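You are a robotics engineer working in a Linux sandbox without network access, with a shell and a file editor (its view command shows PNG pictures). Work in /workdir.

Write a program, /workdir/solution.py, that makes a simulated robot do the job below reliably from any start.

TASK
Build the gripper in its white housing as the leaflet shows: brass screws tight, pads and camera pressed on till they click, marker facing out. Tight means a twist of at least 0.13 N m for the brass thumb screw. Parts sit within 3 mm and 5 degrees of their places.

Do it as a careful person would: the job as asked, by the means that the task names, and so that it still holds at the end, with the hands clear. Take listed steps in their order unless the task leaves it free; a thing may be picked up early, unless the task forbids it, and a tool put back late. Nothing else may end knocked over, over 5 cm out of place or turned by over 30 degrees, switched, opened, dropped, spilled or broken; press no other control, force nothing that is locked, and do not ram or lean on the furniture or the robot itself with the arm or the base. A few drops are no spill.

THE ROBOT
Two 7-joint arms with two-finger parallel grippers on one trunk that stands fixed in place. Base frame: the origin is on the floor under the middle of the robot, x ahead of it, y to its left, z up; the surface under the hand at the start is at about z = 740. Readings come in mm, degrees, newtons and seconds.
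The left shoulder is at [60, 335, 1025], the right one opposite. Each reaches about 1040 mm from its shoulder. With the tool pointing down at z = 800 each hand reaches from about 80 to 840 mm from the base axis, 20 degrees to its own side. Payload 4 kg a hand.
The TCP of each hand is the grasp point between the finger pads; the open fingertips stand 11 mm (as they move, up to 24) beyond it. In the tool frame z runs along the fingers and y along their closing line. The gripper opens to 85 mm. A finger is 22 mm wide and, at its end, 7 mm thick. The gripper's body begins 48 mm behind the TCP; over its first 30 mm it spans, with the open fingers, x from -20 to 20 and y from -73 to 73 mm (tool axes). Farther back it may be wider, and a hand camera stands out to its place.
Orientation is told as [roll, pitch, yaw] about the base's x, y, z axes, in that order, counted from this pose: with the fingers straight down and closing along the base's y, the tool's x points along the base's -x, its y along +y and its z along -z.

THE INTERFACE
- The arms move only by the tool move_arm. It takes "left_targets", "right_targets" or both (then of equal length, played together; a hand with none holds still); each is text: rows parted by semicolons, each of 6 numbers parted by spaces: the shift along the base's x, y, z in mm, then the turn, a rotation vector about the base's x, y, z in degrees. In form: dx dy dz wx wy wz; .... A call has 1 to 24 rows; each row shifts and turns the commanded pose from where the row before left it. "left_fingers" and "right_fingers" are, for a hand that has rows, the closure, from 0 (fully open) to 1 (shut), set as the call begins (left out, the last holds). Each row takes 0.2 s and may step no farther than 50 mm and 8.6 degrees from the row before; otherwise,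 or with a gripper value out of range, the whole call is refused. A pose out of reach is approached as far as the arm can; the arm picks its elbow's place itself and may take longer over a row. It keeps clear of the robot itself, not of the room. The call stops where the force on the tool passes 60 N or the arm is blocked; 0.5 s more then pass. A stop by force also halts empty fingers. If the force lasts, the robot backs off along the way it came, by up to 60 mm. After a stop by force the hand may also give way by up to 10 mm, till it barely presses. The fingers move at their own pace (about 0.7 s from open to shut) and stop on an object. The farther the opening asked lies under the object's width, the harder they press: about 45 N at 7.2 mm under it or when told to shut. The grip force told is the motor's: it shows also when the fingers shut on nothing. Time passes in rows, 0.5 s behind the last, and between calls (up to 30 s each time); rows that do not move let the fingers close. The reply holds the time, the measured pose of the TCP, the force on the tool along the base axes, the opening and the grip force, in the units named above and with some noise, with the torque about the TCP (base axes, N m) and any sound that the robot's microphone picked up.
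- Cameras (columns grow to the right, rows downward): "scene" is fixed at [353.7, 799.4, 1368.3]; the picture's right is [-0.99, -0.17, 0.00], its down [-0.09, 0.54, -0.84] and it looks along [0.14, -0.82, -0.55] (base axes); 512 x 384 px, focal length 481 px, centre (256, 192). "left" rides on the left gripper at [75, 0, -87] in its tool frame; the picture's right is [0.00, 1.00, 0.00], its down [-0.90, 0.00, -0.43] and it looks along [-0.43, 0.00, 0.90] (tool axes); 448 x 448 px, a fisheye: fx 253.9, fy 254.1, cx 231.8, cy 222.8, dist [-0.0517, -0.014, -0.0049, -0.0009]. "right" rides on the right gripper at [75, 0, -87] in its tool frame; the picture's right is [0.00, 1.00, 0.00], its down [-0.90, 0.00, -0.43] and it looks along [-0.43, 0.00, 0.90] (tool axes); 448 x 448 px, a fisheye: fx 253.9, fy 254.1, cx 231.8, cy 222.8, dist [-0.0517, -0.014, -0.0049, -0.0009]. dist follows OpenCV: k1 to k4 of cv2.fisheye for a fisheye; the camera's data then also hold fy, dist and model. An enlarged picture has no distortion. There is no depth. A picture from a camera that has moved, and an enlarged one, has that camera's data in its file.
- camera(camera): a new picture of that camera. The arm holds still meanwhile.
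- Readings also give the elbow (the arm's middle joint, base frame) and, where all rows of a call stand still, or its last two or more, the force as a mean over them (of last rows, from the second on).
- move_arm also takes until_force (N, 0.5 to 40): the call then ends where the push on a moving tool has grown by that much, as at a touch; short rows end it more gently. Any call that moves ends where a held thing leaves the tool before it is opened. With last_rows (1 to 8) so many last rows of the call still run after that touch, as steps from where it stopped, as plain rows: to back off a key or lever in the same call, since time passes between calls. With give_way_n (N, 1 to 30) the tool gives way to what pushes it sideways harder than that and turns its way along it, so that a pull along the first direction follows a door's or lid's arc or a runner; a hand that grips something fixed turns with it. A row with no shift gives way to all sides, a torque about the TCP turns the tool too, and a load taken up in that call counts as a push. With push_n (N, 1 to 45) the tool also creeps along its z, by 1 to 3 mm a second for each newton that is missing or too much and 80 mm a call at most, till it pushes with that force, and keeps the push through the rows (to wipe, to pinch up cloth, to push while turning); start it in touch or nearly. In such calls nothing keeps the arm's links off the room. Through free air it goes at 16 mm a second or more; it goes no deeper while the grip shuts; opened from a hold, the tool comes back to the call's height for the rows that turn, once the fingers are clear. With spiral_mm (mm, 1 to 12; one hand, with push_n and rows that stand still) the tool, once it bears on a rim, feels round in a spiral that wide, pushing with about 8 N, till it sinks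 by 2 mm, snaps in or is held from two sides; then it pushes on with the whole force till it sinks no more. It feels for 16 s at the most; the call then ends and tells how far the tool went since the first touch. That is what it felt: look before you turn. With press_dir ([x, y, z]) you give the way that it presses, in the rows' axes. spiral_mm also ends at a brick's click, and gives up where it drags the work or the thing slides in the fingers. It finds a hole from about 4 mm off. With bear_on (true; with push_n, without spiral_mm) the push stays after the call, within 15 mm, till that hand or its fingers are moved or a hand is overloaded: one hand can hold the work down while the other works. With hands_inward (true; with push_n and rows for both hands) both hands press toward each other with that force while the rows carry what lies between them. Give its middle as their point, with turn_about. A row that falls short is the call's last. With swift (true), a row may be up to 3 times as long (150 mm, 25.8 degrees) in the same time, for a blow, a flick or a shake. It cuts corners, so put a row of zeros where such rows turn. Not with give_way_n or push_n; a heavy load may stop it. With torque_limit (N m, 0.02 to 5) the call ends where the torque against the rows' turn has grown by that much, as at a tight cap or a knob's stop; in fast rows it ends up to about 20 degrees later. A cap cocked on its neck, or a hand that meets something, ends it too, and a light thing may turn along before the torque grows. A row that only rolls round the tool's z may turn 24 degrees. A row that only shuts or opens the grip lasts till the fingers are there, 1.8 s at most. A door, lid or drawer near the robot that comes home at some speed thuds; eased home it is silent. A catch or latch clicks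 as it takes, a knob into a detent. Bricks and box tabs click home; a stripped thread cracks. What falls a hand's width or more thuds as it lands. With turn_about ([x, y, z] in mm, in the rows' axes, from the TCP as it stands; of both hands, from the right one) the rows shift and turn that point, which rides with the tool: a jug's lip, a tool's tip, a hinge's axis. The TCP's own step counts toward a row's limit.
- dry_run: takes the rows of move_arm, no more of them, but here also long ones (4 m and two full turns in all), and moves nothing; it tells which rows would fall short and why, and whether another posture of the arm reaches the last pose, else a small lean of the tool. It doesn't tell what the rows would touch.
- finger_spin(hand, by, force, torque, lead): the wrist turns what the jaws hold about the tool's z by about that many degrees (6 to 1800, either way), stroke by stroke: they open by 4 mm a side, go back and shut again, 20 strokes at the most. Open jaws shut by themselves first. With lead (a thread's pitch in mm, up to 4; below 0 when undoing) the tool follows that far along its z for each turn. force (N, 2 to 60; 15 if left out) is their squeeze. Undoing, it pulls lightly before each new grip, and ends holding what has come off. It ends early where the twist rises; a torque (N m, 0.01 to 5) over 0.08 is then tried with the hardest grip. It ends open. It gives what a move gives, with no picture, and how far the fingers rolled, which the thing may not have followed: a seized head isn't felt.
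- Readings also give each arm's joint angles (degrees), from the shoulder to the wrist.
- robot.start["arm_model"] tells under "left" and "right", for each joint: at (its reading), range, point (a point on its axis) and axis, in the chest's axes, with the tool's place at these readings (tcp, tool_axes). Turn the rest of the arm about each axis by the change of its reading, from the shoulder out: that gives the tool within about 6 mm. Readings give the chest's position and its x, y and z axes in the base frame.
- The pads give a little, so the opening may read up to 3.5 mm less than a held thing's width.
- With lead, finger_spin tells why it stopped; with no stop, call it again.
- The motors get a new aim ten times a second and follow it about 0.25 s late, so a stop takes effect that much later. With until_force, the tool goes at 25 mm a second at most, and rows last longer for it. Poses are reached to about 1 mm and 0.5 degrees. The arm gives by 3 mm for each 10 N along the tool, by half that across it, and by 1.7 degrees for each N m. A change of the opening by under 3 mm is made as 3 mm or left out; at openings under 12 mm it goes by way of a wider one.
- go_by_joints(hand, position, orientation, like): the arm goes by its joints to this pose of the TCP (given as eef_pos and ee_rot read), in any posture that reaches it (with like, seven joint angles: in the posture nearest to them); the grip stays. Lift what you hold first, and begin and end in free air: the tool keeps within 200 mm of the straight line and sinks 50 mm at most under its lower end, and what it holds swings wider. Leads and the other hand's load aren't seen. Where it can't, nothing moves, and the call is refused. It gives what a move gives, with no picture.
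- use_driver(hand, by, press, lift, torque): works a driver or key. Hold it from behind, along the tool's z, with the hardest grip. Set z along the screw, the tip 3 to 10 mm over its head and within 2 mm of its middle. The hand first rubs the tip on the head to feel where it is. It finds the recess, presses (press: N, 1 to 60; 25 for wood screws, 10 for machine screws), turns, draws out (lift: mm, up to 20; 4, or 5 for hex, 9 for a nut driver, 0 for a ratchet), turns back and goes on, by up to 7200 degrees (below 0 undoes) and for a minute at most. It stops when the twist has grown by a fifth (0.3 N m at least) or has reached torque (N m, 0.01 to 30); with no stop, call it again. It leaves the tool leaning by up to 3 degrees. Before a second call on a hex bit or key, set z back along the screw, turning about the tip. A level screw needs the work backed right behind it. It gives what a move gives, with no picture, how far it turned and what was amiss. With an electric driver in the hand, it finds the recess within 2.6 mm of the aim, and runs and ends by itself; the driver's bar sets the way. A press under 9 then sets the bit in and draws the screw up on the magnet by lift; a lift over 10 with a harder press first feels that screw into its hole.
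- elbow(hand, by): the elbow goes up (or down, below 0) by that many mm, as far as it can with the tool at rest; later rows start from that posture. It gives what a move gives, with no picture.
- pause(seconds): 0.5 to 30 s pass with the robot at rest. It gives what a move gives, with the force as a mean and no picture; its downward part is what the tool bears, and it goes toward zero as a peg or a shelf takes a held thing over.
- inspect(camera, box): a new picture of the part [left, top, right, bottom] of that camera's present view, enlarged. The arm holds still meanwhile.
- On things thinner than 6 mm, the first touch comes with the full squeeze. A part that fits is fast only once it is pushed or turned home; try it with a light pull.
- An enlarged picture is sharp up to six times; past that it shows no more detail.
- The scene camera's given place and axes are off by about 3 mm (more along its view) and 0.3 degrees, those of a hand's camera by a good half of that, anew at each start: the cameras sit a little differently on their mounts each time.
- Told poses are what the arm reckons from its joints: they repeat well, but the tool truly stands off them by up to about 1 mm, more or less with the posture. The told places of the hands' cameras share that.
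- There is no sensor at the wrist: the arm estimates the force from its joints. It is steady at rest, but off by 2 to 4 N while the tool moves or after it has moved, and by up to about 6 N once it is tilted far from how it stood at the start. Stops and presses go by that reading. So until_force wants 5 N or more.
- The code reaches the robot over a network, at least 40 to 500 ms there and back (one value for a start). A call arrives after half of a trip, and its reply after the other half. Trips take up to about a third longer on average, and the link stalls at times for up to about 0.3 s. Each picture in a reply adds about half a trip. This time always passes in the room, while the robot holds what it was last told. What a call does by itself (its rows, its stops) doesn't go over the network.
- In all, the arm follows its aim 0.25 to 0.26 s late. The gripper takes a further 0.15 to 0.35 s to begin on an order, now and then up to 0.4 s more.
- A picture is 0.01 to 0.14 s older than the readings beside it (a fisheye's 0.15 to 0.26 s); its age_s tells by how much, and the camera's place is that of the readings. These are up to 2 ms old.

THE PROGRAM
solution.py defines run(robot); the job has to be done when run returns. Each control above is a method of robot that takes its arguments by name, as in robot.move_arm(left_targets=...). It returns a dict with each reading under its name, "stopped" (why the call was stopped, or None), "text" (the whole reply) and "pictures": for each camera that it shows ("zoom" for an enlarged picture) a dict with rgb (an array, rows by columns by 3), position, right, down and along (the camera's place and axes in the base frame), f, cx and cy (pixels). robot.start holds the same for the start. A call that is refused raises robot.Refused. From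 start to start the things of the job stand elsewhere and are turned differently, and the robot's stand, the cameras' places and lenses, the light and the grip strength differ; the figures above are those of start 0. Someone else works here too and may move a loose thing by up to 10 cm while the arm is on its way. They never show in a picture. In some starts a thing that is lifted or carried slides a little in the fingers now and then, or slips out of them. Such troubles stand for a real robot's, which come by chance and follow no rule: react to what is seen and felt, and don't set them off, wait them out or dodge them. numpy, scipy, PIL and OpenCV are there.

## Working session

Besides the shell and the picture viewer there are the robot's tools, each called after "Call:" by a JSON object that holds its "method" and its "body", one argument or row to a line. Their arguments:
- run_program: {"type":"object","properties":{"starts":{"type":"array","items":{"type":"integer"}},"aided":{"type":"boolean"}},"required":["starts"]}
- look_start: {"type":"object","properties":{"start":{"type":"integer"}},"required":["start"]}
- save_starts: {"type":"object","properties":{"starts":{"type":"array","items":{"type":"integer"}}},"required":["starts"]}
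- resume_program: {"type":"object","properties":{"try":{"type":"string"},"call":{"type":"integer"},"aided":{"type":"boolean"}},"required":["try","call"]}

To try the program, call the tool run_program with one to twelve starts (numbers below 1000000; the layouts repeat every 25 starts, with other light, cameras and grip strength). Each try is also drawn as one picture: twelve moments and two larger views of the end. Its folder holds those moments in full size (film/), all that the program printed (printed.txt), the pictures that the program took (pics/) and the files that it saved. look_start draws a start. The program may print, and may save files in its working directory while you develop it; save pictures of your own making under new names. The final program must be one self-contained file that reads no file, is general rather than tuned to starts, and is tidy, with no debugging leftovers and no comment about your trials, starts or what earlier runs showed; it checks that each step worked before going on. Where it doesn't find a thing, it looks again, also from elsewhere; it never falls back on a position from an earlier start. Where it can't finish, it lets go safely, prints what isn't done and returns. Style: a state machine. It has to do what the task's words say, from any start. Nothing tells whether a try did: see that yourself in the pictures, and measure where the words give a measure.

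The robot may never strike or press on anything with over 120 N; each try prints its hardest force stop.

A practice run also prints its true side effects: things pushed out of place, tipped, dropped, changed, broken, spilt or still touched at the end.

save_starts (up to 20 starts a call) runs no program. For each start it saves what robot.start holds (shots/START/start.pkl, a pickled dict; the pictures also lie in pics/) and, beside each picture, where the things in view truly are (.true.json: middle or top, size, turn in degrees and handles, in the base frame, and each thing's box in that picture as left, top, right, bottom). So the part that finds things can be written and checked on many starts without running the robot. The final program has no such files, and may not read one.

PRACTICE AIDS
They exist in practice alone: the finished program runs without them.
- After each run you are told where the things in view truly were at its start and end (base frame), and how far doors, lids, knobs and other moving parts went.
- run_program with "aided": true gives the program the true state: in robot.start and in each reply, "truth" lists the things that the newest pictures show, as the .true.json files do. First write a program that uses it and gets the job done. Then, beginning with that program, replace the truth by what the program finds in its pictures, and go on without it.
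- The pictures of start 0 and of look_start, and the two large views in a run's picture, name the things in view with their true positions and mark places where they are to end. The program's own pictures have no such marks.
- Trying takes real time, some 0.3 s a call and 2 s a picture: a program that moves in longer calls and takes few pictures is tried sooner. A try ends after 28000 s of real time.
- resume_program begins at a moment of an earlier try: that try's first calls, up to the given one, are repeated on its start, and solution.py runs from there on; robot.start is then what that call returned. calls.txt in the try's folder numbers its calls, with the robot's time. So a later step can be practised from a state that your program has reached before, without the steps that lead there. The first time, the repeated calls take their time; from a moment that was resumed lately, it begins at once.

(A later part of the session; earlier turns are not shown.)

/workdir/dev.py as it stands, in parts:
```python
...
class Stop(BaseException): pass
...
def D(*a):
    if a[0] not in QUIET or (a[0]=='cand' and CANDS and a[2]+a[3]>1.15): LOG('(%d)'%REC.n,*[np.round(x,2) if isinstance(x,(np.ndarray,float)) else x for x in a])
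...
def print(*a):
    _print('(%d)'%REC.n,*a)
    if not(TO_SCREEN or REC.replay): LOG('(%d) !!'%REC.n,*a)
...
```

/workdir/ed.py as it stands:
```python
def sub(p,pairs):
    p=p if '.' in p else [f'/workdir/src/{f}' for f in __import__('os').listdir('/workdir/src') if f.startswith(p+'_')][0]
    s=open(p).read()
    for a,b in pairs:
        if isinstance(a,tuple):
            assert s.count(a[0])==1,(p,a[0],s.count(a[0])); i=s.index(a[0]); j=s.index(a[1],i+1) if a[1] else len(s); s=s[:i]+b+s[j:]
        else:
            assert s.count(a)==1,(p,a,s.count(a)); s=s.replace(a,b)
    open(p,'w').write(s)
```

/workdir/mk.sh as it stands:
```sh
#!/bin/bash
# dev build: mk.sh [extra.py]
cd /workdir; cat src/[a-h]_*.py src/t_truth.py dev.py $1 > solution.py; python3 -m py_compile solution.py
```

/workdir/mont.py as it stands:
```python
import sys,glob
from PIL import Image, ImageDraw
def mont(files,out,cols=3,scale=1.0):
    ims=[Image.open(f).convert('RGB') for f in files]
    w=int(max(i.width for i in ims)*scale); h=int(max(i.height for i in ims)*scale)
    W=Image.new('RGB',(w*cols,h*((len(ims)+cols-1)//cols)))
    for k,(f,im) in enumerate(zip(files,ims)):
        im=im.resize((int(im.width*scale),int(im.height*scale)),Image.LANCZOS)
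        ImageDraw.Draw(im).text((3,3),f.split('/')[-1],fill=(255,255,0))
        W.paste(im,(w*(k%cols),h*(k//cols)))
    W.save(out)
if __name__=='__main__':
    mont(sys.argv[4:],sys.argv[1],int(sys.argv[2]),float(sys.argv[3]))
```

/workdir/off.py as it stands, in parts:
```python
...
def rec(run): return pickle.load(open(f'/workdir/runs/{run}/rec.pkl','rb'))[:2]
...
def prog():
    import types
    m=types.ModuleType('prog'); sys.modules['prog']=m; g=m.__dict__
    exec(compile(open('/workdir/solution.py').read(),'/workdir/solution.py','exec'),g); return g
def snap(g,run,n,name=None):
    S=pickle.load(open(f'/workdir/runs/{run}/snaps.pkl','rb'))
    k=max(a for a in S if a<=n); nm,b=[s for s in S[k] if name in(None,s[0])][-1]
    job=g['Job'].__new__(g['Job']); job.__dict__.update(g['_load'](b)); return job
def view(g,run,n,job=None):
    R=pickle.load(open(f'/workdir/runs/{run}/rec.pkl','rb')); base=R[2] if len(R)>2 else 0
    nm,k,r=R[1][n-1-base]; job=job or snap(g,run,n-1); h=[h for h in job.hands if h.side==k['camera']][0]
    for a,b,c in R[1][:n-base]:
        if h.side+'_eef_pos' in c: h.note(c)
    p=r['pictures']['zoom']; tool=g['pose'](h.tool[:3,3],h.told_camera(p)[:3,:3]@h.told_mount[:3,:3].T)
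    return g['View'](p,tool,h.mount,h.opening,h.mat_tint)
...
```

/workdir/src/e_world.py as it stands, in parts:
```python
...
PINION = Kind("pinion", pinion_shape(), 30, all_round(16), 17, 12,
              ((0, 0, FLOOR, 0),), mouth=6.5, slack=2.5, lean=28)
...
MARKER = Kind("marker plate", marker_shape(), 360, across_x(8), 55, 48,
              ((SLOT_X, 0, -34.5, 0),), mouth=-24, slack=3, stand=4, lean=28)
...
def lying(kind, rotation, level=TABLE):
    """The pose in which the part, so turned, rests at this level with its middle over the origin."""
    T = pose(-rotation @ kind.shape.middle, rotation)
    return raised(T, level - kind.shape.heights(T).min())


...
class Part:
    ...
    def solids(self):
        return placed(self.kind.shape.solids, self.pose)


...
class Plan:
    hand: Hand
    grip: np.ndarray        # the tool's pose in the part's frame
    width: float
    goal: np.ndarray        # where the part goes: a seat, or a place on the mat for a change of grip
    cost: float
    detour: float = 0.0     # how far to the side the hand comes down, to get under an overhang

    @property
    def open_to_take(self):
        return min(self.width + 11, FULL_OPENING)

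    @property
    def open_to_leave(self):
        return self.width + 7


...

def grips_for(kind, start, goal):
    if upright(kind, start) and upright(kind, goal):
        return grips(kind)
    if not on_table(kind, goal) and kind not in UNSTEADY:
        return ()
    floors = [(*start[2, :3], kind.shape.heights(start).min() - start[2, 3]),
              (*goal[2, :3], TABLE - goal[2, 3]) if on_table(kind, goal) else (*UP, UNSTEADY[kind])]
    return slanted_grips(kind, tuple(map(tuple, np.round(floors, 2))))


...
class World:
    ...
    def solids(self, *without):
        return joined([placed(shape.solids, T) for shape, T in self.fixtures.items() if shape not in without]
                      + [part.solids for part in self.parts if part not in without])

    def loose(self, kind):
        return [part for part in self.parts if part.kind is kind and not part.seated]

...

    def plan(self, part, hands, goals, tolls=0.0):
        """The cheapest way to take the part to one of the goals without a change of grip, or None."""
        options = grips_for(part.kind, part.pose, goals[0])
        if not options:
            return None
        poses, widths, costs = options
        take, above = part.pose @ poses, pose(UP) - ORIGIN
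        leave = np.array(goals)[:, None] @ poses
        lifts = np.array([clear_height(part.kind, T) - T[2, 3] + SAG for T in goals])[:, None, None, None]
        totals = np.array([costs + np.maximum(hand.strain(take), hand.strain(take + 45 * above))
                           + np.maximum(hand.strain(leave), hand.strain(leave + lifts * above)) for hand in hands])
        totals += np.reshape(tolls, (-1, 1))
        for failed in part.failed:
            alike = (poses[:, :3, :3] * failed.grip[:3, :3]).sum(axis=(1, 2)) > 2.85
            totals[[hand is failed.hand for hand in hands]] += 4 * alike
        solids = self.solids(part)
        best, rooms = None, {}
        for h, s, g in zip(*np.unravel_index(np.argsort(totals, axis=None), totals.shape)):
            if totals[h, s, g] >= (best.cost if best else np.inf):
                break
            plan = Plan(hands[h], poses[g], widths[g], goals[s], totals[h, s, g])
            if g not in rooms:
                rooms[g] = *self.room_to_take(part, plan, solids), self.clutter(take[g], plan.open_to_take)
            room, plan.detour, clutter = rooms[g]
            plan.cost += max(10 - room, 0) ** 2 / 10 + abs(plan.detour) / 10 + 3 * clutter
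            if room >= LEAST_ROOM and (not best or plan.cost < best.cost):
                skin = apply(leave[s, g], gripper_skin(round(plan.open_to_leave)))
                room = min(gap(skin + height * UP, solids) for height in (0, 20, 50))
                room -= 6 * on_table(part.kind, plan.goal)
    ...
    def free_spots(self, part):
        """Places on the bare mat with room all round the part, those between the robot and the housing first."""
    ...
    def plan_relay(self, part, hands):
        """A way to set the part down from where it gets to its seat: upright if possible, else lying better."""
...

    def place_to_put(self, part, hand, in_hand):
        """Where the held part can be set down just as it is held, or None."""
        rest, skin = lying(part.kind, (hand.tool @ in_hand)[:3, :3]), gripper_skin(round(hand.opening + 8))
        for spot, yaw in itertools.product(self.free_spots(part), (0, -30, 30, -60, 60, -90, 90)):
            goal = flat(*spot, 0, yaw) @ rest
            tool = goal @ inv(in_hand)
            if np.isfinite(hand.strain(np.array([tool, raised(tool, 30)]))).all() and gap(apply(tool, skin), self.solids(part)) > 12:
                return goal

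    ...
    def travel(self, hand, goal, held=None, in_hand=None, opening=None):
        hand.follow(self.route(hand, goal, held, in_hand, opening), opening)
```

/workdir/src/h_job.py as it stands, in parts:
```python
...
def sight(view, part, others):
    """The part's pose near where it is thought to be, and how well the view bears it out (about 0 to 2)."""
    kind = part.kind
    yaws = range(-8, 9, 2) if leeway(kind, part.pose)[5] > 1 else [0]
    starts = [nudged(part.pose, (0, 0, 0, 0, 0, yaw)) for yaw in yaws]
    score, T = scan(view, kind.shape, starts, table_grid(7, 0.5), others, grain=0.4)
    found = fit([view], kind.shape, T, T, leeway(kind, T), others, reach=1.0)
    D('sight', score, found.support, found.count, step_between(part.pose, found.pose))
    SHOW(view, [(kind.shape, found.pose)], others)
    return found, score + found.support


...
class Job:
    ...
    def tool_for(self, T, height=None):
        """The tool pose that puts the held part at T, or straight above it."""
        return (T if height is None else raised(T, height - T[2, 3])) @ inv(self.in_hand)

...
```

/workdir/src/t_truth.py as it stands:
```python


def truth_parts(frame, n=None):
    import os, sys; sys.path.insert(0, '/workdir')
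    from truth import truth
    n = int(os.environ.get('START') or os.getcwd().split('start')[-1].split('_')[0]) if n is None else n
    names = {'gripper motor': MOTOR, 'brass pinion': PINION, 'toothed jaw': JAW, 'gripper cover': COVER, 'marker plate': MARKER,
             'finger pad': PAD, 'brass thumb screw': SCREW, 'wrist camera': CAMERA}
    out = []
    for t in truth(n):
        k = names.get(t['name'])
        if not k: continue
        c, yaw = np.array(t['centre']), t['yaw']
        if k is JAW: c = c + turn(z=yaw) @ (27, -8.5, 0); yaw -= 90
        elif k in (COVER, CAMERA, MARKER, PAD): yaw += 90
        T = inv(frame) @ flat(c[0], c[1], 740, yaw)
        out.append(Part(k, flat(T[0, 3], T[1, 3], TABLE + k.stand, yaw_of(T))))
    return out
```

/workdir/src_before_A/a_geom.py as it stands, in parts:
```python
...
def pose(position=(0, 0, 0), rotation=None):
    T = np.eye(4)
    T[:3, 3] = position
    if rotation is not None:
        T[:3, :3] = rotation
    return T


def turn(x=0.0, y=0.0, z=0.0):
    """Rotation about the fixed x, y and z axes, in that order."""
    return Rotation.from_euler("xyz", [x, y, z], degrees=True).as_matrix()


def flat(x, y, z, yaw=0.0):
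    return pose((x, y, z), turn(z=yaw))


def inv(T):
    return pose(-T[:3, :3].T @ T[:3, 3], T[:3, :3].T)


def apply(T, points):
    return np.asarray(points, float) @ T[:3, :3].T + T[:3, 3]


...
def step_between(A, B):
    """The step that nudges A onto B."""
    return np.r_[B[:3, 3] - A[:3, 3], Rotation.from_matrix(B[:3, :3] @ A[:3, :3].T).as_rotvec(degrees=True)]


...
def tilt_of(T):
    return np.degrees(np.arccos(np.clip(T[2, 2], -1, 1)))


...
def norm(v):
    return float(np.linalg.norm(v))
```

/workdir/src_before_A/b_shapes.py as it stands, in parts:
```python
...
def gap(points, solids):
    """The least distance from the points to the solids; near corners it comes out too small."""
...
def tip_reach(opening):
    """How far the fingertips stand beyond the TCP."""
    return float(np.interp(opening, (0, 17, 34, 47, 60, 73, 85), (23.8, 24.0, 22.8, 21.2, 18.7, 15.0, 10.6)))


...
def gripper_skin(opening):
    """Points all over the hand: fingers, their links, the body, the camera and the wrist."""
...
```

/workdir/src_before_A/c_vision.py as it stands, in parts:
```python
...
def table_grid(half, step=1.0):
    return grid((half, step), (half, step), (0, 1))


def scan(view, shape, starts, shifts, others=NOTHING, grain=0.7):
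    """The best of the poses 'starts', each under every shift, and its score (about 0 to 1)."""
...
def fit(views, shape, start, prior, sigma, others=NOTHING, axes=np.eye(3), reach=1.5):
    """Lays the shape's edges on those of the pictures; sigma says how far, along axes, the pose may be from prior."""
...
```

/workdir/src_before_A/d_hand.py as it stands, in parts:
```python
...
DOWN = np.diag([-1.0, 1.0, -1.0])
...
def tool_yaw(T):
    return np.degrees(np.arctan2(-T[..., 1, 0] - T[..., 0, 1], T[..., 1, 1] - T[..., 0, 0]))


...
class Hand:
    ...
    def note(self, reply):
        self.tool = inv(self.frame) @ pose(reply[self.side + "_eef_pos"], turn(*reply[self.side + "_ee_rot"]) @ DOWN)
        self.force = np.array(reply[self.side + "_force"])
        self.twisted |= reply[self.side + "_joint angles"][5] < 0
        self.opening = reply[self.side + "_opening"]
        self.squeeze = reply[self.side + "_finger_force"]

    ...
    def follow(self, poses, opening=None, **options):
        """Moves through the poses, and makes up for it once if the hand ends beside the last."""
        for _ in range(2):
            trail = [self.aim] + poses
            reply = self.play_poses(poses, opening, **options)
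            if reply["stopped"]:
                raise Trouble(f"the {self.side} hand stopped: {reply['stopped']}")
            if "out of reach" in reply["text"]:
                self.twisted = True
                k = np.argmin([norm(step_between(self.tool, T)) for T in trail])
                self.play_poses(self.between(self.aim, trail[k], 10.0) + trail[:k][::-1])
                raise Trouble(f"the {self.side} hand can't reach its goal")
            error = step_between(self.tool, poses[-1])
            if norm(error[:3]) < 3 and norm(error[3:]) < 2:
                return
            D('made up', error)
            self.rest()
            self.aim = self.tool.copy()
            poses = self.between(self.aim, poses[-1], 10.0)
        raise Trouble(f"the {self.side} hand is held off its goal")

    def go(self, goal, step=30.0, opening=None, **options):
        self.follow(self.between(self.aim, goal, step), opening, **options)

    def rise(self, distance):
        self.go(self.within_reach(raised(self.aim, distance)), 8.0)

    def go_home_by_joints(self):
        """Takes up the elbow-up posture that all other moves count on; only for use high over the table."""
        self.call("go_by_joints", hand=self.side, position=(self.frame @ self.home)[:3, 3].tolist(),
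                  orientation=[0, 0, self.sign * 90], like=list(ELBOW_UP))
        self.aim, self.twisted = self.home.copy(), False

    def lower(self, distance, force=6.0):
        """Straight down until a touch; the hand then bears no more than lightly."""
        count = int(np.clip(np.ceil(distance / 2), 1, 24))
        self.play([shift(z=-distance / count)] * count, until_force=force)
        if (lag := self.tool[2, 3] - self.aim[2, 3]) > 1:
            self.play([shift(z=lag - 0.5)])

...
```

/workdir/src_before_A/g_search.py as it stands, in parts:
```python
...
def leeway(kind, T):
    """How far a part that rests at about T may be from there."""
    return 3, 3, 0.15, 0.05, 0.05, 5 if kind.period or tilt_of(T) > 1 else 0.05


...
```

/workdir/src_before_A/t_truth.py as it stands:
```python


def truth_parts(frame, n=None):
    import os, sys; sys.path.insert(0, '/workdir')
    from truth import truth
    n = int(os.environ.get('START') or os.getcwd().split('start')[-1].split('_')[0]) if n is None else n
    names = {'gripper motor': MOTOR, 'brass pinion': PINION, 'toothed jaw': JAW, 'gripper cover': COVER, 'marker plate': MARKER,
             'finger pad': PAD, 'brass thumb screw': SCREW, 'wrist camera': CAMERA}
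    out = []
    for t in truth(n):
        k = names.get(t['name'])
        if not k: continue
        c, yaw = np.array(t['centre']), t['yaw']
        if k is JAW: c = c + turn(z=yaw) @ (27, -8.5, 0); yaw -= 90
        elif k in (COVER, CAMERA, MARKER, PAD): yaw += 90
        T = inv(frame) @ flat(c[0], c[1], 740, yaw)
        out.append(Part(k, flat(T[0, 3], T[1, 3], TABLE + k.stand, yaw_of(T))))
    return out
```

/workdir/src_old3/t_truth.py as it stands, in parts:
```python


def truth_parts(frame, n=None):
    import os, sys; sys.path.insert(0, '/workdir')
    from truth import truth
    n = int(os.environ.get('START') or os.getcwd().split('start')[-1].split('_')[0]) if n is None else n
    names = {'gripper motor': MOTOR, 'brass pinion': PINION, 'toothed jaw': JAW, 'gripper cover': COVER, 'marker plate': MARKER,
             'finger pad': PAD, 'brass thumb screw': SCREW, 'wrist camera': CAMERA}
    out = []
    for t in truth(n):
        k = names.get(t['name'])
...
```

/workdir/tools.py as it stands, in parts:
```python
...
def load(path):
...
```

```bash
cd /workdir && grep -n "plan marker" runs/032_start25/log.txt; awk '/plan marker/{f=1} f' runs/032_start25/log.txt | cut -c1-200 | head -30; echo; awk '/plan camera/{f=1} f' runs/032_start28/log.txt | cut -c1-420 | head -30
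```

```text
120:(564) plan marker plate right 0.34 0.0 [-36.    0.  -34.5] 0.0 lean 0.0
124:(571) plan marker plate left 1.05 0.0 [-36.    0.  -34.5] 0.0 lean 0.0
128:(579) plan marker plate right 0.34 0.0 [-36.    0.  -34.5] 0.0 lean 0.0
(564) plan marker plate right 0.34 0.0 [-36.    0.  -34.5] 0.0 lean 0.0
(568) sight 1.08 0.86 84 [ 1.48  6.26  0.01  0.03 -0.    0.16]
(571) print -1.0 1.6539125
(571) !! the marker's print is on its other face
(571) plan marker plate left 1.05 0.0 [-36.    0.  -34.5] 0.0 lean 0.0
(576) sight 1.08 0.96 92 [-1.4  -5.88  0.    0.01 -0.   -0.07]
(579) print 1.0 0.20043275
(579) !! the marker's print is on its other face
(579) plan marker plate right 0.34 0.0 [-36.    0.  -34.5] 0.0 lean 0.0
(584) sight 1.12 1.0 84 [ 0.06 -0.46 -0.08  0.01  0.    0.04]
(587) print -1.0 0.18464063
(590) sight 1.02 0.9 128 [-0.    0.01  0.15  0.01  0.05  0.15]
(594) gripped 8.0 24.8 0.86 87 [ 0.29  0.32  0.38  0.01 -0.01  0.68]
(598) in hand 0.74 111 [0.06 0.07] free 0.79 [-0.79  0.05  0.36  0.08 -0.48 -0.23]
(601) anchor 0.7 46 [ 0.07 -0.95  0.05]
(604) lowered [ 0.27  0.9   0.11 -0.06  0.01  0.24] [0.2 0.9 3.8]
(610) sight 1.11 0.94 104 [-0.05 -0.51 -0.05  0.01  0.03 -0.25]
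(613) print -1.0 0.1826331
(622) final screw [0.88 0.91 0.93]
(622) final screw [0.97 0.88 0.9 ]
(622) final pad [0.93 1.01 1.03]
(622) final pad [0.99 1.   0.99]
(622) final camera [0.96 0.97 0.95]
(622) final marker plate [1.05 0.84 0.85]
(622) !! real 1276 s, cpu 210 s

(549) plan camera left 0.72 -0.0 [ 44.    0.  -12.5] 180.0 lean 3.5
(552) sight 0.96 0.64 154 [-0.55  0.57 -0.03  0.01  0.   -0.2 ]
(555) sight 1.09 0.91 160 [ 0.27  0.48 -0.12 -0.04 -0.03  0.1 ]
(559) gripped 42.2 26.3 0.6 128 [ 0.17 -0.1   0.35 -0.71 -0.87 -0.26]
(563) in hand 0.55 128 [0.14 0.04] free 0.5 [ 1.03  0.13 -0.53 -0.2   1.7  -0.19]
(566) anchor 0.5 12 [ 0.    0.14 -0.  ]
(568) lowered [ 0.05  0.31  2.12  0.01  0.04 -0.34] [-0.2  1.5  2.1]
(574) sight 0.95 0.63 140 [-0.15 -0.1   0.47  0.   -0.01 -0.59]
(579) touched 2.73
   [580] move_a {'push_n': 20, 'press_dir': [0, 0, -1]} [668.7, 29.5, 855.2] [-5.5, 4.3, 17.3] 35.9 heard: snap
(580) pushed 20 True
(588) sight 0.94 0.64 140 [-0.52  0.1   0.3  -0.   -0.   -0.06]
(588) plan marker plate right 0.33 0.0 [-36.    0.  -34.5] 0.0 lean 0.0
   [590] move_a {'right_fingers': 0.7764705882352941} [453.4, -47.6, 1060.6] [-1.7, 1.1, -1.0] 18.5 right hand out of reach, approached as far as the arm can: row 10 (row 10: joint 1 at its end (1 is at the shoulder); short by 15.0 mm and 0.0 degrees)
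   [591] move_a {} [454.5, -47.8, 1060.6] [-1.0, 0.9, -1.2] 18.5 right hand out of reach, approached as far as the arm can: row 1 (row 1: joint 1 at its end (1 is at the shoulder); short by 7.0 mm and 0.0 degrees)
(591) !! the right hand can't reach its goal
   [593] move_a {} [455.2, -47.7, 1069.4] [-0.6, 1.3, -1.4] 18.5 right hand out of reach, approached as far as the arm can: row 2 (row 2: joint 1 at its end (1 is at the shoulder); short by 7.0 mm and 0.0 degrees)
(594) !! the right hand can't reach its goal
   [596] move_a {} [456.2, -48.8, 1077.4] [-0.3, 0.7, -2.1] 18.5 right hand out of reach, approached as far as the arm can: row 3 (row 3: joint 1 at its end (1 is at the shoulder); short by 7.0 mm and 0.0 degrees)
(597) !! the right hand can't reach its goal
   [599] move_a {} [454.9, -48.8, 1077.5] [-0.1, 0.3, -1.4] 18.5 right hand out of reach, approached as far as the arm can: row 3 (row 3: joint 1 at its end (1 is at the shoulder); short by 7.0 mm and 0.0 degrees)
(600) !! the right hand can't reach its goal
   [602] move_a {} [453.8, -48.9, 1075.7] [1.0, 1.4, -1.4] 18.5 right hand out of reach, approached as far as the arm can: row 3 (row 3: joint 1 at its end (1 is at the shoulder); short by 8.0 mm and 0.0 degrees)
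(603) !! the right hand can't reach its goal
   [605] move_a {} [453.1, -48.5, 1083.0] [0.1, 1.5, -1.1] 18.5 right hand out of reach, approached as far as the arm can: row 4 (row 4: joint 1 at its end (1 is at the shoulder); short by 8.0 mm and 0.0 degrees)
(606) !! the right hand can't reach its goal
   [608] move_a {} [453.5, -49.0, 1085.1] [0.0, 0.0, -1.4] 18.5 right hand out of reach, approached as far as the arm can: row 4 (row 4: joint 1 at its end (1 is at the shoulder); short by 6.0 mm and 0.0 degrees)
(609) !! the right hand can't reach its goal
   [611] move_a {} [453.9, -48.5, 1083.5] [-1.8, 0.1, -0.8] 18.5 right hand out of reach, approached as far as the arm can: row 4 (row 4: joint 1 at its end (1 is at the shoulder); short by 7.0 mm and 0.0 degrees)
(612) !! the right hand can't reach its goal
```

```bash
cd /workdir && cat mv.py; cat t7.py | head -40; ls runs/032_start57/ov | tail -8; python3 mv.py 032_start57 4 0.45 150 153 156 159
```

```text
"""mv.py run cols scale n1 n2 ... : montage of overlays (or raw zoom pictures with an r prefix)"""
import sys,pickle,os,cv2
from mont import mont
run=sys.argv[1]; R=None; F=[]
for a in sys.argv[4:]:
    f=f'runs/{run}/ov/{int(a.lstrip("r")):03d}.jpg'
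    if a[0]=='r' or not os.path.exists(f):
        R=R or pickle.load(open(f'runs/{run}/rec.pkl','rb')); n=int(a.lstrip('r')); f=f'my/r{n}.png'
        cv2.imwrite(f,cv2.resize(R[1][n-1-R[2]][2]['pictures']['zoom']['rgb'],None,fx=2,fy=2,interpolation=cv2.INTER_CUBIC)[...,::-1])
    F.append(f)
mont(F,'my/m.png',int(sys.argv[2]),float(sys.argv[3]))
"""t7.py run : planner on lying poses"""
import off,sys,time,numpy as np
g=off.prog(); np.set_printoptions(precision=2,suppress=True,linewidth=170)
globals().update({k:v for k,v in g.items() if k[0]!='_' and k!='print'})
import pickle
run=sys.argv[1]
S=pickle.load(open(f'runs/{run}/snaps.pkl','rb'))
names=sys.argv[2:]
done=set()
for n in sorted(S):
    for nm,b in S[n]:
        if nm!='approach': continue
        job=off.snap(g,run,n,'approach'); part=job.part; k=part.kind
        if k in done or (names and k.name[:3] not in names): continue
        done.add(k); W=job.world
        for p in W.parts: p.failed=[]; p.examined=False
        spot=W.free_spots(part)[0]
        for rest in ways_to_lie(k)[1:]:
            o=[]; t=time.time()
            for yaw in range(0,360,60):
                part.pose=flat(*spot,0,yaw)@rest
                p=W.plan(part,job.hands,W.free_seats(k)); r=''
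                if not p: p=W.plan_relay(part,job.hands); r='R%d'%tilt_of(p.goal) if p else ''
                o.append('%s%s%d/%d(%.0f)'%(r,p.hand.side[0],180-tilt_of(part.pose@p.grip),180-tilt_of(p.goal@p.grip),p.cost) if p else '-')
            print(k.name,spot,'tilt %.0f'%tilt_of(rest),' '.join(o),'%.0f s'%(time.time()-t),flush=True)
126.jpg
130.jpg
133.jpg
137.jpg
150.jpg
153.jpg
156.jpg
159.jpg
```

View /workdir/my/m.png

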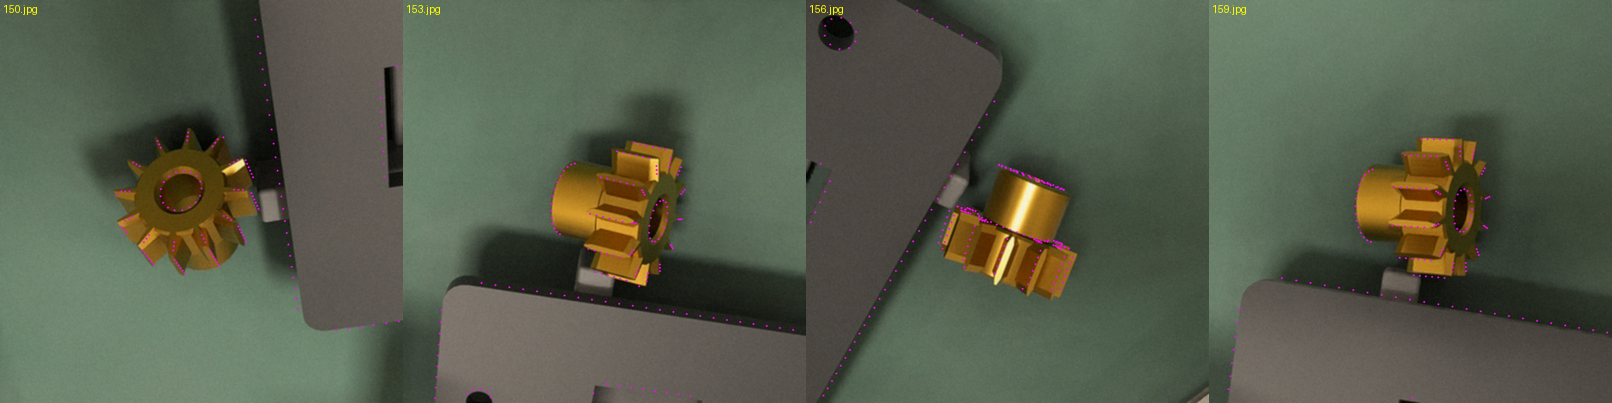

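```bash
cd /workdir && python3 mv.py 032_start25 4 0.45 568 571 576 584; grep -n "world" runs/032_start25/log.txt | cut -c1-250; python3 - <<'EOF'
import pickle,numpy as np
R=pickle.load(open('runs/032_start28/rec.pkl','rb'))
last=None
for i,(n,k,r) in enumerate(R[1],1):
    if ('right_targets' in k or k.get('hand')=='right') and (i>500 and i<640 and (i<600 or i>612)):
        print(i,n,r['right_eef_pos'],r['right_ee_rot'],r['right_joint angles'],r['right_elbow'],len(k.get('right_targets','').split(';')))
print(R[0]['arm_model']['right'])
EOF
```

```text
10:(100) world mot 98,32 | pin -122,253 | jaw -18,148 | jaw -212,69 | cov 84,-178 | scr -143,-0 | scr 18,90 | pad 77,-31 | pad -192,-134 | cam -90,326 | mar -105,83 missing []
23:(141) world jaw -18,148 | jaw -212,69 | cov 84,-178 | scr -143,-0 | scr 18,90 | pad 77,-31 | pad -192,-134 | cam -90,326 | mar -105,83 | pin -166,339 (off 97) missing []
24:(153) world jaw -18,148 | jaw -212,69 | cov 84,-178 | scr -143,-0 | scr 18,90 | pad 77,-31 | pad -192,-134 | cam -90,326 | mar -105,83 | pin -167,339 (off 97) missing []
502 move_arm [462.9, 38.5, 785.3] [3.5, 48.4, 152.0] [95.4, 69.0, 52.5, 88.6, 0.0, 43.3, -95.6] [30.9, 64.2, 1171.1] 3
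503 move_arm [462.1, 38.6, 769.7] [4.1, 48.8, 152.5] [95.3, 70.9, 52.0, 88.1, -0.4, 42.9, -96.4] [31.1, 68.1, 1156.9] 4
504 move_arm [462.4, 38.6, 765.3] [4.0, 49.0, 152.3] [95.4, 71.6, 52.0, 87.9, -0.6, 42.7, -96.9] [30.0, 69.9, 1153.1] 5
505 move_arm [462.4, 38.5, 765.4] [3.4, 48.7, 151.9] [95.3, 71.3, 51.9, 88.3, -0.7, 42.2, -96.9] [31.2, 68.9, 1155.0] 1
507 move_arm [462.7, 38.9, 798.6] [3.3, 48.7, 151.9] [95.8, 67.7, 53.2, 88.8, 0.5, 44.2, -95.2] [27.9, 60.1, 1179.1] 5
508 move_arm [402.0, -331.1, 1060.3] [13.1, -0.3, -122.5] [73.7, -7.8, 59.8, 109.1, 17.8, 66.9, 38.1] [54.0, -382.0, 1441.9] 24
509 move_arm [380.4, -469.8, 1060.7] [-0.1, -0.1, -90.0] [89.5, -23.1, 90.6, 99.0, 23.4, 81.6, 87.4] [70.0, -489.0, 1413.9] 6
590 move_arm [453.4, -47.6, 1060.6] [-0.3, -0.1, -89.6] [175.3, -46.3, 93.7, 74.1, 46.6, 98.5, 19.1] [359.9, -343.0, 1320.0] 20
591 move_arm [454.5, -47.8, 1060.6] [0.2, 0.0, -89.6] [175.2, -48.0, 90.6, 74.5, 49.1, 99.9, 17.3] [368.1, -344.1, 1311.0] 12
593 move_arm [455.2, -47.7, 1069.4] [0.2, 0.0, -90.1] [175.6, -47.4, 90.6, 72.9, 48.8, 101.0, 17.6] [366.1, -341.9, 1314.0] 5
594 move_arm [454.3, -47.6, 1060.1] [0.1, -0.1, -89.6] [175.2, -47.4, 91.6, 74.5, 48.3, 99.3, 17.8] [365.2, -343.8, 1314.0] 2
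596 move_arm [456.2, -48.8, 1077.4] [0.2, 0.3, -89.8] [175.3, -45.2, 93.4, 71.8, 46.1, 100.0, 20.2] [354.0, -341.9, 1325.9] 5
597 move_arm [454.2, -47.4, 1059.9] [0.2, -0.2, -89.8] [175.3, -47.5, 91.5, 74.5, 48.6, 99.5, 17.5] [366.0, -342.8, 1313.9] 3
599 move_arm [454.9, -48.8, 1077.5] [0.4, 0.3, -89.8] [175.4, -47.7, 88.8, 72.2, 49.6, 102.4, 17.5] [367.0, -342.9, 1313.1] 5
614 move_arm [454.3, -48.9, 1091.8] [0.5, 0.9, -90.3] [175.3, -41.9, 96.8, 70.4, 42.4, 99.0, 22.6] [335.9, -339.8, 1341.9] 5
615 move_arm [452.3, -47.4, 1057.9] [0.5, 0.4, -89.8] [174.5, -47.6, 90.7, 75.8, 48.7, 98.5, 16.8] [366.0, -347.9, 1313.0] 5
617 move_arm [452.3, -48.7, 1090.3] [0.6, 0.4, -89.8] [175.5, -42.1, 96.5, 70.9, 42.9, 99.3, 22.4] [336.8, -339.0, 1341.0] 5
618 move_arm [452.1, -47.6, 1058.1] [0.4, 0.7, -89.8] [174.1, -45.9, 93.2, 76.0, 46.4, 96.6, 18.4] [356.9, -349.1, 1322.1] 5
620 move_arm [451.3, -49.2, 1098.2] [0.4, 0.8, -89.8] [175.4, -42.8, 94.1, 69.7, 44.0, 101.2, 21.7] [340.9, -340.0, 1338.0] 5
621 move_arm [380.7, -469.9, 1059.6] [-0.1, -0.2, -90.2] [97.8, -45.2, 70.3, 99.1, 42.5, 97.4, 61.6] [109.1, -620.0, 1326.2] 13
{'at': [4.57, 18.15, -32.33, 75.84, 9.58, 88.68, 144.22], 'range': [[-175.0, 175.0], [-126.0, 126.0], [-175.0, 175.0], [2.0, 145.0], [-175.0, 175.0], [-117.0, 117.0], [-175.0, 175.0]], 'point': [[60.0, -330.0, -128.4], [60.4, -335.4, 0.0], [126.3, -336.5, 199.9], [188.0, -326.2, 400.9], [353.3, -199.1, 397.2], [439.1, -137.0, 394.7], [439.0, -136.8, 227.3]], 'axis': [[0.0, 0.0, 1.0], [-0.0797, 0.9968, 0.0], [-0.3106, -0.0248, -0.9502], [-0.5739, 0.8018, 0.1666], [-0.8107, -0.585, 0.0229], [-0.5851, 0.8109, 0.0002], [0.0, -0.0003, 1.0]], 'slides': [False, False, False, False, False, False, False], 'tcp': [439.0, -136.8, 85.2], 'tool_axes': [[-1.0, -0.0006, 0.0],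 [-0.0006, 1.0, 0.0003], [0.0, 0.0003, -1.0]]}
```

View /workdir/my/m.png

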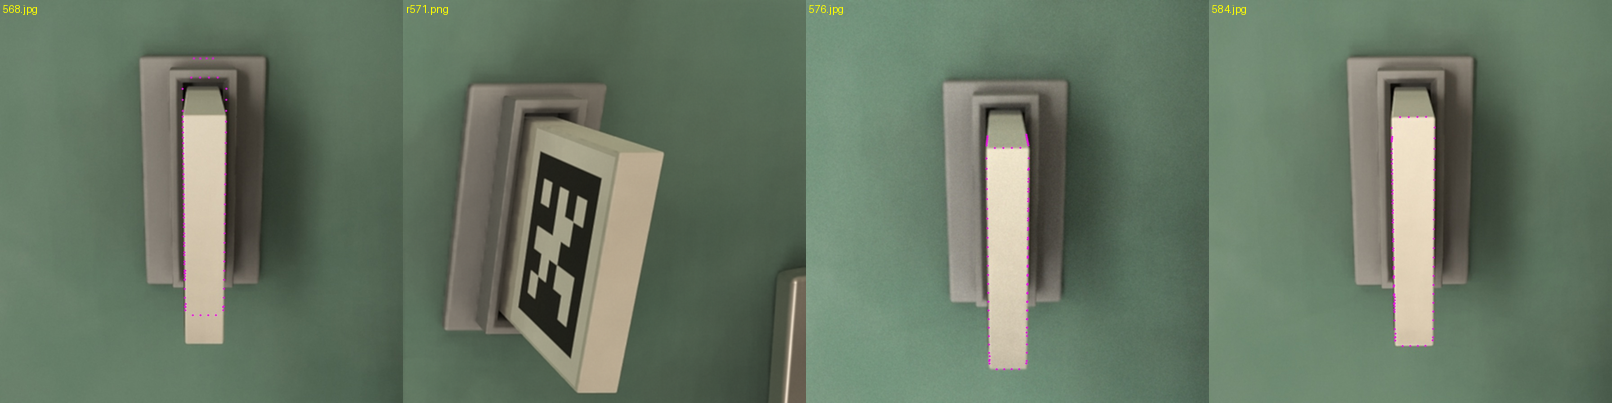

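```bash
cd /workdir && python3 - <<'EOF'
import pickle,numpy as np,glob
for f in sorted(glob.glob('runs/0[23][0-9]_start*/rec.pkl')):
    if f<'runs/023' or '027' in f: continue
    try: R=pickle.load(open(f,'rb'))
    except Exception as e: print(f,e); continue
    o=[]
    for h in('left','right'):
        J=np.array([r[h+'_joint angles'] for n,k,r in R[1] if h+'_joint angles' in r][3:])
        if not len(J): continue
        neg=J[J[:,1]<0]
        o.append('%s j1 %4.0f..%4.0f j2 %4.0f j3 %4.0f..%4.0f | j2<0: n=%3d j1 %s'%(h[0],J[:,0].min(),J[:,0].max(),J[:,1].min(),J[:,2].min(),J[:,2].max(),len(neg),(neg[:,0].min().round(),neg[:,0].max().round()) if len(neg) else ''))
    print(f[5:16],' ## '.join(o).replace('np.float64',''),flush=True)
EOF
cat off.py | head -60
```

```text
023_start3/ l j1  -84..  70 j2   -3 j3  -91..  34 | j2<0: n=  2 j1 ((-44.0), (-44.0)) ## r j1  -75..  55 j2    1 j3  -62..  33 | j2<0: n=  0 j1 
023_start4/ l j1  -54..  46 j2    6 j3  -44..  18 | j2<0: n=  0 j1  ## r j1  -59..  45 j2    5 j3  -40..  60 | j2<0: n=  0 j1 
023_start5/ l j1  -84..  66 j2  -17 j3  -86..  50 | j2<0: n=  7 j1 ((-53.0), (31.0)) ## r j1  -72..  56 j2   -7 j3 -118..  47 | j2<0: n=  2 j1 ((-42.0), (-42.0))
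023_start6/ l j1  -63..  60 j2   -2 j3  -56..  42 | j2<0: n=  2 j1 ((-43.0), (-43.0)) ## r j1  -47..  55 j2    1 j3  -48..  33 | j2<0: n=  0 j1 
023_start7/ l j1  -82..  48 j2    1 j3  -94..  22 | j2<0: n=  0 j1  ## r j1  -50..  54 j2   -2 j3  -46..  54 | j2<0: n=  2 j1 ((-28.0), (-28.0))
023_start8/ l j1  -76..  49 j2   -2 j3  -65..  28 | j2<0: n=  2 j1 ((-42.0), (-42.0)) ## r j1  -49..  55 j2    1 j3  -50..  33 | j2<0: n=  0 j1 
024_start11 l j1  -80..  49 j2  -12 j3 -102..  35 | j2<0: n=  3 j1 ((-58.0), (-57.0)) ## r j1  -62..  50 j2   -2 j3  -56..  44 | j2<0: n=  2 j1 ((-46.0), (-46.0))
024_start2/ l j1  -52..  68 j2    0 j3  -65..  85 | j2<0: n=  0 j1  ## r j1  -41..  54 j2   -2 j3  -48..  35 | j2<0: n=  2 j1 ((-29.0), (-29.0))
025_start2/ l j1   42..  76 j2   15 j3   59.. 144 | j2<0: n=  0 j1  ## r j1  -38..  47 j2    6 j3  -31..  17 | j2<0: n=  0 j1 
026_start2/ l j1  -81..  63 j2   18 j3 -100.. -26 | j2<0: n=  0 j1  ## r j1  -38..  35 j2    6 j3  -30..   2 | j2<0: n=  0 j1 
028_start11 l j1  -80..  86 j2    2 j3 -102..  52 | j2<0: n=  0 j1  ## r j1  -13..  78 j2    2 j3  -22..  59 | j2<0: n=  0 j1 
029_start11 l j1  -66..  32 j2    7 j3 -125..  10 | j2<0: n=  0 j1  ## r j1  -55..  58 j2    8 j3  -40..  -8 | j2<0: n=  0 j1 
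030_start11 l j1  -57..  76 j2    6 j3  -53..  47 | j2<0: n=  0 j1  ## r j1  -83..  68 j2    7 j3 -121..  10 | j2<0: n=  0 j1 
031_start32 l j1  -83..  48 j2    0 j3 -108..  22 | j2<0: n=  0 j1  ## r j1  -50..  54 j2   -3 j3  -47..  46 | j2<0: n=  2 j1 ((-27.0), (-27.0))
031_start34 l j1  -81..  49 j2    2 j3  -77..  23 | j2<0: n=  0 j1  ## r j1  -39..  52 j2   -2 j3  -45..  57 | j2<0: n=  2 j1 ((-27.0), (-27.0))
031_start35 l j1  -78..  51 j2    1 j3  -69..  31 | j2<0: n=  0 j1  ## r j1  -71..  58 j2   -2 j3  -56..  50 | j2<0: n=  2 j1 ((-24.0), (-24.0))
032_start25 l j1 -143..  47 j2  -53 j3 -119..  20 | j2<0: n= 14 j1 ((-143.0), (10.0)) ## r j1  -80..  54 j2   -3 j3 -107..  52 | j2<0: n=  2 j1 ((-64.0), (-64.0))
032_start28 l j1 -159..  47 j2  -76 j3 -148..  25 | j2<0: n=306 j1 ((-159.0), (-74.0)) ## r j1  -64.. 176 j2  -48 j3  -67..  97 | j2<0: n=138 j1 ((74.0), (176.0))
032_start31 l j1 -162..  47 j2  -75 j3 -142..  25 | j2<0: n=417 j1 ((-162.0), (-71.0)) ## r j1  -83..  55 j2    2 j3  -83..  33 | j2<0: n=  0 j1 
032_start57 l j1  -84..  51 j2    2 j3  -84..  27 | j2<0: n=  0 j1  ## r j1  -51..  54 j2   -3 j3  -55..  35 | j2<0: n=  2 j1 ((-46.0), (-46.0))
import pickle,sys,os,numpy as np
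sys.path.insert(0,'/workdir')
def load_prog(*names):
    src=''.join(open(f'/workdir/src/{n}.py').read() for n in names)
    g={'D':lambda *a:None,'__name__':'__main__'}; exec(compile(src,'prog','exec'),g); return g
def rec(run): return pickle.load(open(f'/workdir/runs/{run}/rec.pkl','rb'))[:2]
class Fake:
    def __init__(s,start): s.start=start
def views(g,run,mounts=None):
    start,log=rec(run); H={h:g['Hand'](Fake(start),h) for h in('left','right')}; out=[]
    for i,(n,k,r) in enumerate(log):
        for h in H.values():
            if h.side+'_eef_pos' in r: h.note(r)
        if n=='inspect' and k['camera'] in H:
            h=H[k['camera']]; p=r['pictures']['zoom']
            tool=g['pose'](h.tool[:3,3],h.told_camera(p)[:3,:3]@h.told_mount[:3,:3].T)
            v=g['View'](p,tool,mounts[h.side] if mounts else h.mount,h.opening,h.mat_tint); h.mat_tint=v.mat_tint; v.side=h.side; v.n=i+1; out.append(v)
    return out
def prog():
    import types
    m=types.ModuleType('prog'); sys.modules['prog']=m; g=m.__dict__
    exec(compile(open('/workdir/solution.py').read(),'/workdir/solution.py','exec'),g); return g
def snap(g,run,n,name=None):
    S=pickle.load(open(f'/workdir/runs/{run}/snaps.pkl','rb'))
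    k=max(a for a in S if a<=n); nm,b=[s for s in S[k] if name in(None,s[0])][-1]
    job=g['Job'].__new__(g['Job']); job.__dict__.update(g['_load'](b)); return job
def view(g,run,n,job=None):
    R=pickle.load(open(f'/workdir/runs/{run}/rec.pkl','rb')); base=R[2] if len(R)>2 else 0
    nm,k,r=R[1][n-1-base]; job=job or snap(g,run,n-1); h=[h for h in job.hands if h.side==k['camera']][0]
    for a,b,c in R[1][:n-base]:
        if h.side+'_eef_pos' in c: h.note(c)
    p=r['pictures']['zoom']; tool=g['pose'](h.tool[:3,3],h.told_camera(p)[:3,:3]@h.told_mount[:3,:3].T)
    return g['View'](p,tool,h.mount,h.opening,h.mat_tint)
def plane(v,T,xs,ys,res=0.06,grid=2):
    import cv2
    a=np.arange(*xs,res); b=np.arange(ys[1],ys[0],-res); A,B=np.meshgrid(a,b)
    uv=v.project(np.stack([A,B,0*A],-1)@T[:3,:3].T+T[:3,3]).astype(np.float32)
    im=cv2.remap(v.rgb,uv[...,0],uv[...,1],cv2.INTER_CUBIC); o=im.copy()
    for t in np.arange(-100,100,grid):
        x=int(round((t-xs[0])/res)); y=int(round((ys[1]-t)/res))
        cv2.line(o,(x,0),(x,2000),(0,255,255),1); cv2.line(o,(0,y),(2000,y),(0,255,255),1)
    im=cv2.addWeighted(im,.8,o,.2,0)
    for t in np.arange(-100,100,grid):
        x=int(round((t-xs[0])/res)); y=int(round((ys[1]-t)/res))
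        cv2.putText(im,'%g'%t,(x+1,10),0,.33,(255,255,0)); cv2.putText(im,'%g'%t,(0,y-1),0,.33,(255,255,0))
    return im
```

```bash
cd /workdir && python3 - <<'EOF'
import pickle,numpy as np,glob
for run in ('032_start25','032_start31','032_start28'):
    R=pickle.load(open(f'runs/{run}/rec.pkl','rb')); print(run)
    prev=None; c=0
    for i,(n,k,r) in enumerate(R[1],1):
        if ('left_targets' in k or k.get('hand')=='left'):
            J=r['left_joint angles']; line=(i,n,r['left_eef_pos'],r['left_ee_rot'],J,len(k.get('left_targets','').split(';')))
            if prev and (J[1]<0)!=(prev[4][1]<0) and c<4: print('  ',*prev); print('->',*line); c+=1
            prev=line
EOF
```

```text
032_start25
   63 move_arm [379.1, 470.5, 1059.1] [-0.3, 0.3, 89.7] [-63.7, 9.5, -45.9, 96.8, 6.6, 76.4, 106.9] 12
-> 83 move_arm [362.1, 226.9, 966.0] [-0.2, 13.1, 160.4] [-78.2, -12.6, -82.0, 124.4, -21.8, 46.3, 28.2] 16
   98 move_arm [370.5, 92.4, 964.8] [-0.2, 13.1, 142.3] [-87.4, -21.5, -104.1, 114.3, -32.2, 51.4, 36.1] 7
-> 101 move_arm [379.4, 468.8, 1060.1] [-0.1, -0.1, 90.0] [-67.6, 10.5, -52.0, 96.6, 8.6, 76.9, 104.1] 14
   136 move_arm [439.4, 244.3, 965.6] [0.0, 13.2, 166.9] [4.9, 8.1, -8.4, 115.8, 1.8, 43.0, -1.2] 10
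-> 139 move_arm [373.1, 240.6, 966.4] [11.3, 6.5, -134.9] [9.8, -0.3, -6.0, 124.7, 0.1, 42.6, -60.3] 8
   139 move_arm [373.1, 240.6, 966.4] [11.3, 6.5, -134.9] [9.8, -0.3, -6.0, 124.7, 0.1, 42.6, -60.3] 8
-> 142 move_arm [448.6, 325.3, 852.5] [0.2, -22.3, -72.6] [-12.2, 27.1, 6.6, 118.9, -40.2, 41.6, -57.1] 16
032_start31
   63 move_arm [378.7, 470.7, 1060.4] [-0.1, 0.4, 90.2] [-61.2, 9.2, -42.9, 96.5, 6.0, 76.9, 107.1] 11
-> 83 move_arm [364.4, 270.4, 964.4] [0.0, 13.1, 168.3] [-70.9, -5.1, -74.5, 125.7, -9.8, 43.0, 14.0] 17
032_start28
   63 move_arm [379.4, 469.3, 1060.2] [-0.1, 0.1, 90.2] [-63.6, 9.7, -46.5, 96.5, 7.1, 76.9, 105.8] 11
-> 83 move_arm [362.8, 273.2, 967.4] [-0.1, 12.8, 168.0] [-74.4, -8.1, -74.5, 125.4, -14.5, 45.0, 20.5] 17
   443 move_arm [350.6, 13.9, 839.9] [-0.2, 13.3, 131.8] [-95.0, -38.4, -120.4, 119.2, -60.6, 41.2, 60.8] 20
-> 446 move_arm [379.8, 471.2, 1059.3] [0.0, 0.2, 90.0] [-75.2, 14.0, -63.1, 96.2, 12.5, 77.7, 100.1] 18
```

```bash
cd /workdir && cat > e2.py <<'EOF'
from ed import sub
sub('d',[
('''        self.twisted |= reply[self.side + "_joint angles"][5] < 0
''','''        _, shoulder, _, _, _, wrist, _ = reply[self.side + "_joint angles"]
        self.twisted |= wrist < 0 or shoulder < -20
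'''),
('''                k = np.argmin([norm(step_between(self.tool, T)) for T in trail])
''','''                k = max(np.argmin([norm(step_between(self.tool, T)) for T in trail]) - 1, 0)
'''),
])
sub('e',[
('''    detour: float = 0.0     # how far to the side the hand comes down, to get under an overhang
''','''    detour: float = 0.0     # how far to the side the hand comes down, to get under an overhang
    rough: bool = False     # the part may turn in this grip, which only gets it out of a tight spot
'''),
('''def grips_for(kind, start, goal):
''','''def pinches(part):
    """Grips across the part's bulk in any direction, whatever faces the fingers meet."""
    points = apply(part.pose, part.kind.shape.skin)
    level = max(points[:, 2].min() + 1.5, points[:, 2].max() - 25)
    points = points[points[:, 2] > level - 2]
    centre, found = points.mean(axis=0), []
    for yaw, slide, lean in itertools.product(range(0, 360, 15), (0, -5, 5, -9, 9), range(-42, 43, 14)):
        along, across, _ = ((points - centre) @ turn(z=yaw)).T
        across = across[np.abs(along - slide) < 16]
        if len(across) and (width := np.ptp(across)) < 66:
            rotation, angle = turn(z=yaw) @ turn(y=lean) @ DOWN, np.radians(abs(lean))
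            beyond = (centre[2] - level - 11 * np.sin(angle)) / np.cos(angle)
            middle = centre + turn(z=yaw) @ (slide, across.min() + width / 2, 0)
            T = pose(middle + (beyond - tip_reach(0.7 * width)) * rotation[:, 2], rotation)
            if gap(apply(T, gripper_skin(round(width + 11))), part.solids) > 2:
                found.append((inv(part.pose) @ T, width, width / 8 + abs(slide) / 2 + abs(lean) / 7))
    return tuple(np.array(column) for column in zip(*found))


def grips_for(kind, start, goal):
'''),
('''    def plan(self, part, hands, goals, tolls=0.0):
        """The cheapest way to take the part to one of the goals without a change of grip, or None."""
        options = grips_for(part.kind, part.pose, goals[0])
''','''    def plan(self, part, hands, goals, tolls=0.0, rough=False):
        """The cheapest way to take the part to one of the goals without a change of grip, or None."""
        options = pinches(part) if rough else grips_for(part.kind, part.pose, goals[0])
'''),
("plan = Plan(hands[h], poses[g], widths[g], goals[s], totals[h, s, g])","plan = Plan(hands[h], poses[g], widths[g], goals[s], totals[h, s, g], rough=rough)"),
('''    def place_to_put(self, part, hand, in_hand):
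''','''    def plan_freeing(self, part, hands):
        """A way to move the part, just as it lies, from where no proper grip has room to where there is plenty."""
        rest = lying(part.kind, part.pose[:3, :3])
        goals = [flat(*spot, 0, yaw) @ rest for spot in self.free_spots(part)[:20:4] for yaw in range(0, 360, 30)]
        return self.plan(part, hands, goals, rough=True) if goals else None

    def place_to_put(self, part, hand, in_hand):
'''),
])
sub('h',[
(('''    score, T = scan(view, kind.shape, starts, table_grid(7, 0.5), others, grain=0.4)
''','''    D('sight\''''),'''    results = []
    for half in (7, 1.5):
        score, T = scan(view, kind.shape, starts, table_grid(half, 0.5), others, grain=0.4)
        found = fit([view], kind.shape, T, T, leeway(kind, T), others, reach=1.0)
        results.append((found, score + found.support))
    found, worth = max(results, key=lambda result: result[1])
'''),
("D('sight', score, found.support","D('sight', worth - found.support, found.support"),
("    return found, score + found.support\n","    return found, worth\n"),
('''            hand.go(hand.home, 45.0)
''','''            hand.go(hand.home, 45.0)
            hand.go_home_by_joints()
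'''),
('''                self.world.travel(other, other.home)
''','''                self.world.travel(other, other.home)
                other.go_home_by_joints()
'''),
('''                        lambda part: world.plan_relay(part, self.hands)):
''','''                        lambda part: world.plan_relay(part, self.hands),
                        lambda part: world.plan_freeing(part, self.hands)):
'''),
('''        part.pose = found.pose
        if kind is MARKER and tilt_of''','''        part.pose = found.pose
        if moved > 4:
            return self.choose
        if kind is MARKER and tilt_of'''),
("        return self.grasp if moved < 4 else self.choose\n","        return self.grasp\n"),
('''        return abs(self.hand.opening - self.plan.width + 1) < 3
''','''        least = 3 if self.plan.rough else self.plan.width - 4
        return least < self.hand.opening < self.plan.width + (6 if self.plan.rough else 2)
'''),
('''        self.hand.go(self.tool_for(self.goal, self.goal[2, 3] + 6), 4.0, until_force=7)
        self.hand.lower(9)
''','''        self.hand.go(self.tool_for(self.goal, self.goal[2, 3] + 12), 4.0, until_force=7)
        self.hand.lower(16)
'''),
('''        if not part.seated:
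            return self.choose
''','''        if not part.seated:
            return self.examine if plan.rough else self.choose
'''),
('''        hand.rise(40)
        if part and plan''','''        with contextlib.suppress(Trouble):
            hand.rise(40)
        if part and plan'''),
])
EOF
python3 e2.py && ./mk.sh x.py && cat > t12.py <<'EOF'
import off,sys,time,numpy as np
g=off.prog(); np.set_printoptions(precision=2,suppress=True,linewidth=170)
globals().update({k:v for k,v in g.items() if k[0]!='_' and k!='print'})
job=off.snap(g,'032_start57',159,'choose'); W=job.world; part=W.loose(PINION)[0]
t=time.time(); p=W.plan_freeing(part,job.hands); print(time.time()-t)
print(p.hand.side,p.cost,p.width,p.detour,p.goal[:3,3],tool_yaw(part.pose@p.grip),180-tilt_of(part.pose@p.grip),(part.pose@p.grip)[:3,3],part.middle,part.pose[:3,2])
job=off.snap(g,'032_start25',567,'approach'); v=off.view(g,'032_start25',568,job)
g['D']=lambda *a:print(*a); g['SHOW']=lambda *a:None
g['sight'](v,job.part,job.world.solids(job.part))
EOF
python3 t12.py
```

```text
0.7863154411315918
right 6.537945650356553 28.303722068976676 0.0 [-183.8    43.48  -61.89] -165.00000000000003 4.094554554967544e-06 [ 111.28 -119.14  -51.26] [ 106.15 -119.06  -66.85] [-0.21  0.85 -0.48]
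sight 1.0795897245407104 0.9878048780487805 82 [ 0.27 -0.13 -0.08  0.01 -0.    0.14]
```

```bash
cd /workdir && cat > x3.py <<'EOF'
RESUME=('032_start57',159,'choose')
_ch=Job.choose
def choose(job):
    if sum(p.fast for p in job.world.parts)>=3 or job.troubles>8: raise Stop()
    return _ch(job)
Job.choose=choose
EOF
./mk.sh x3.py
```

```text
(no output)
```

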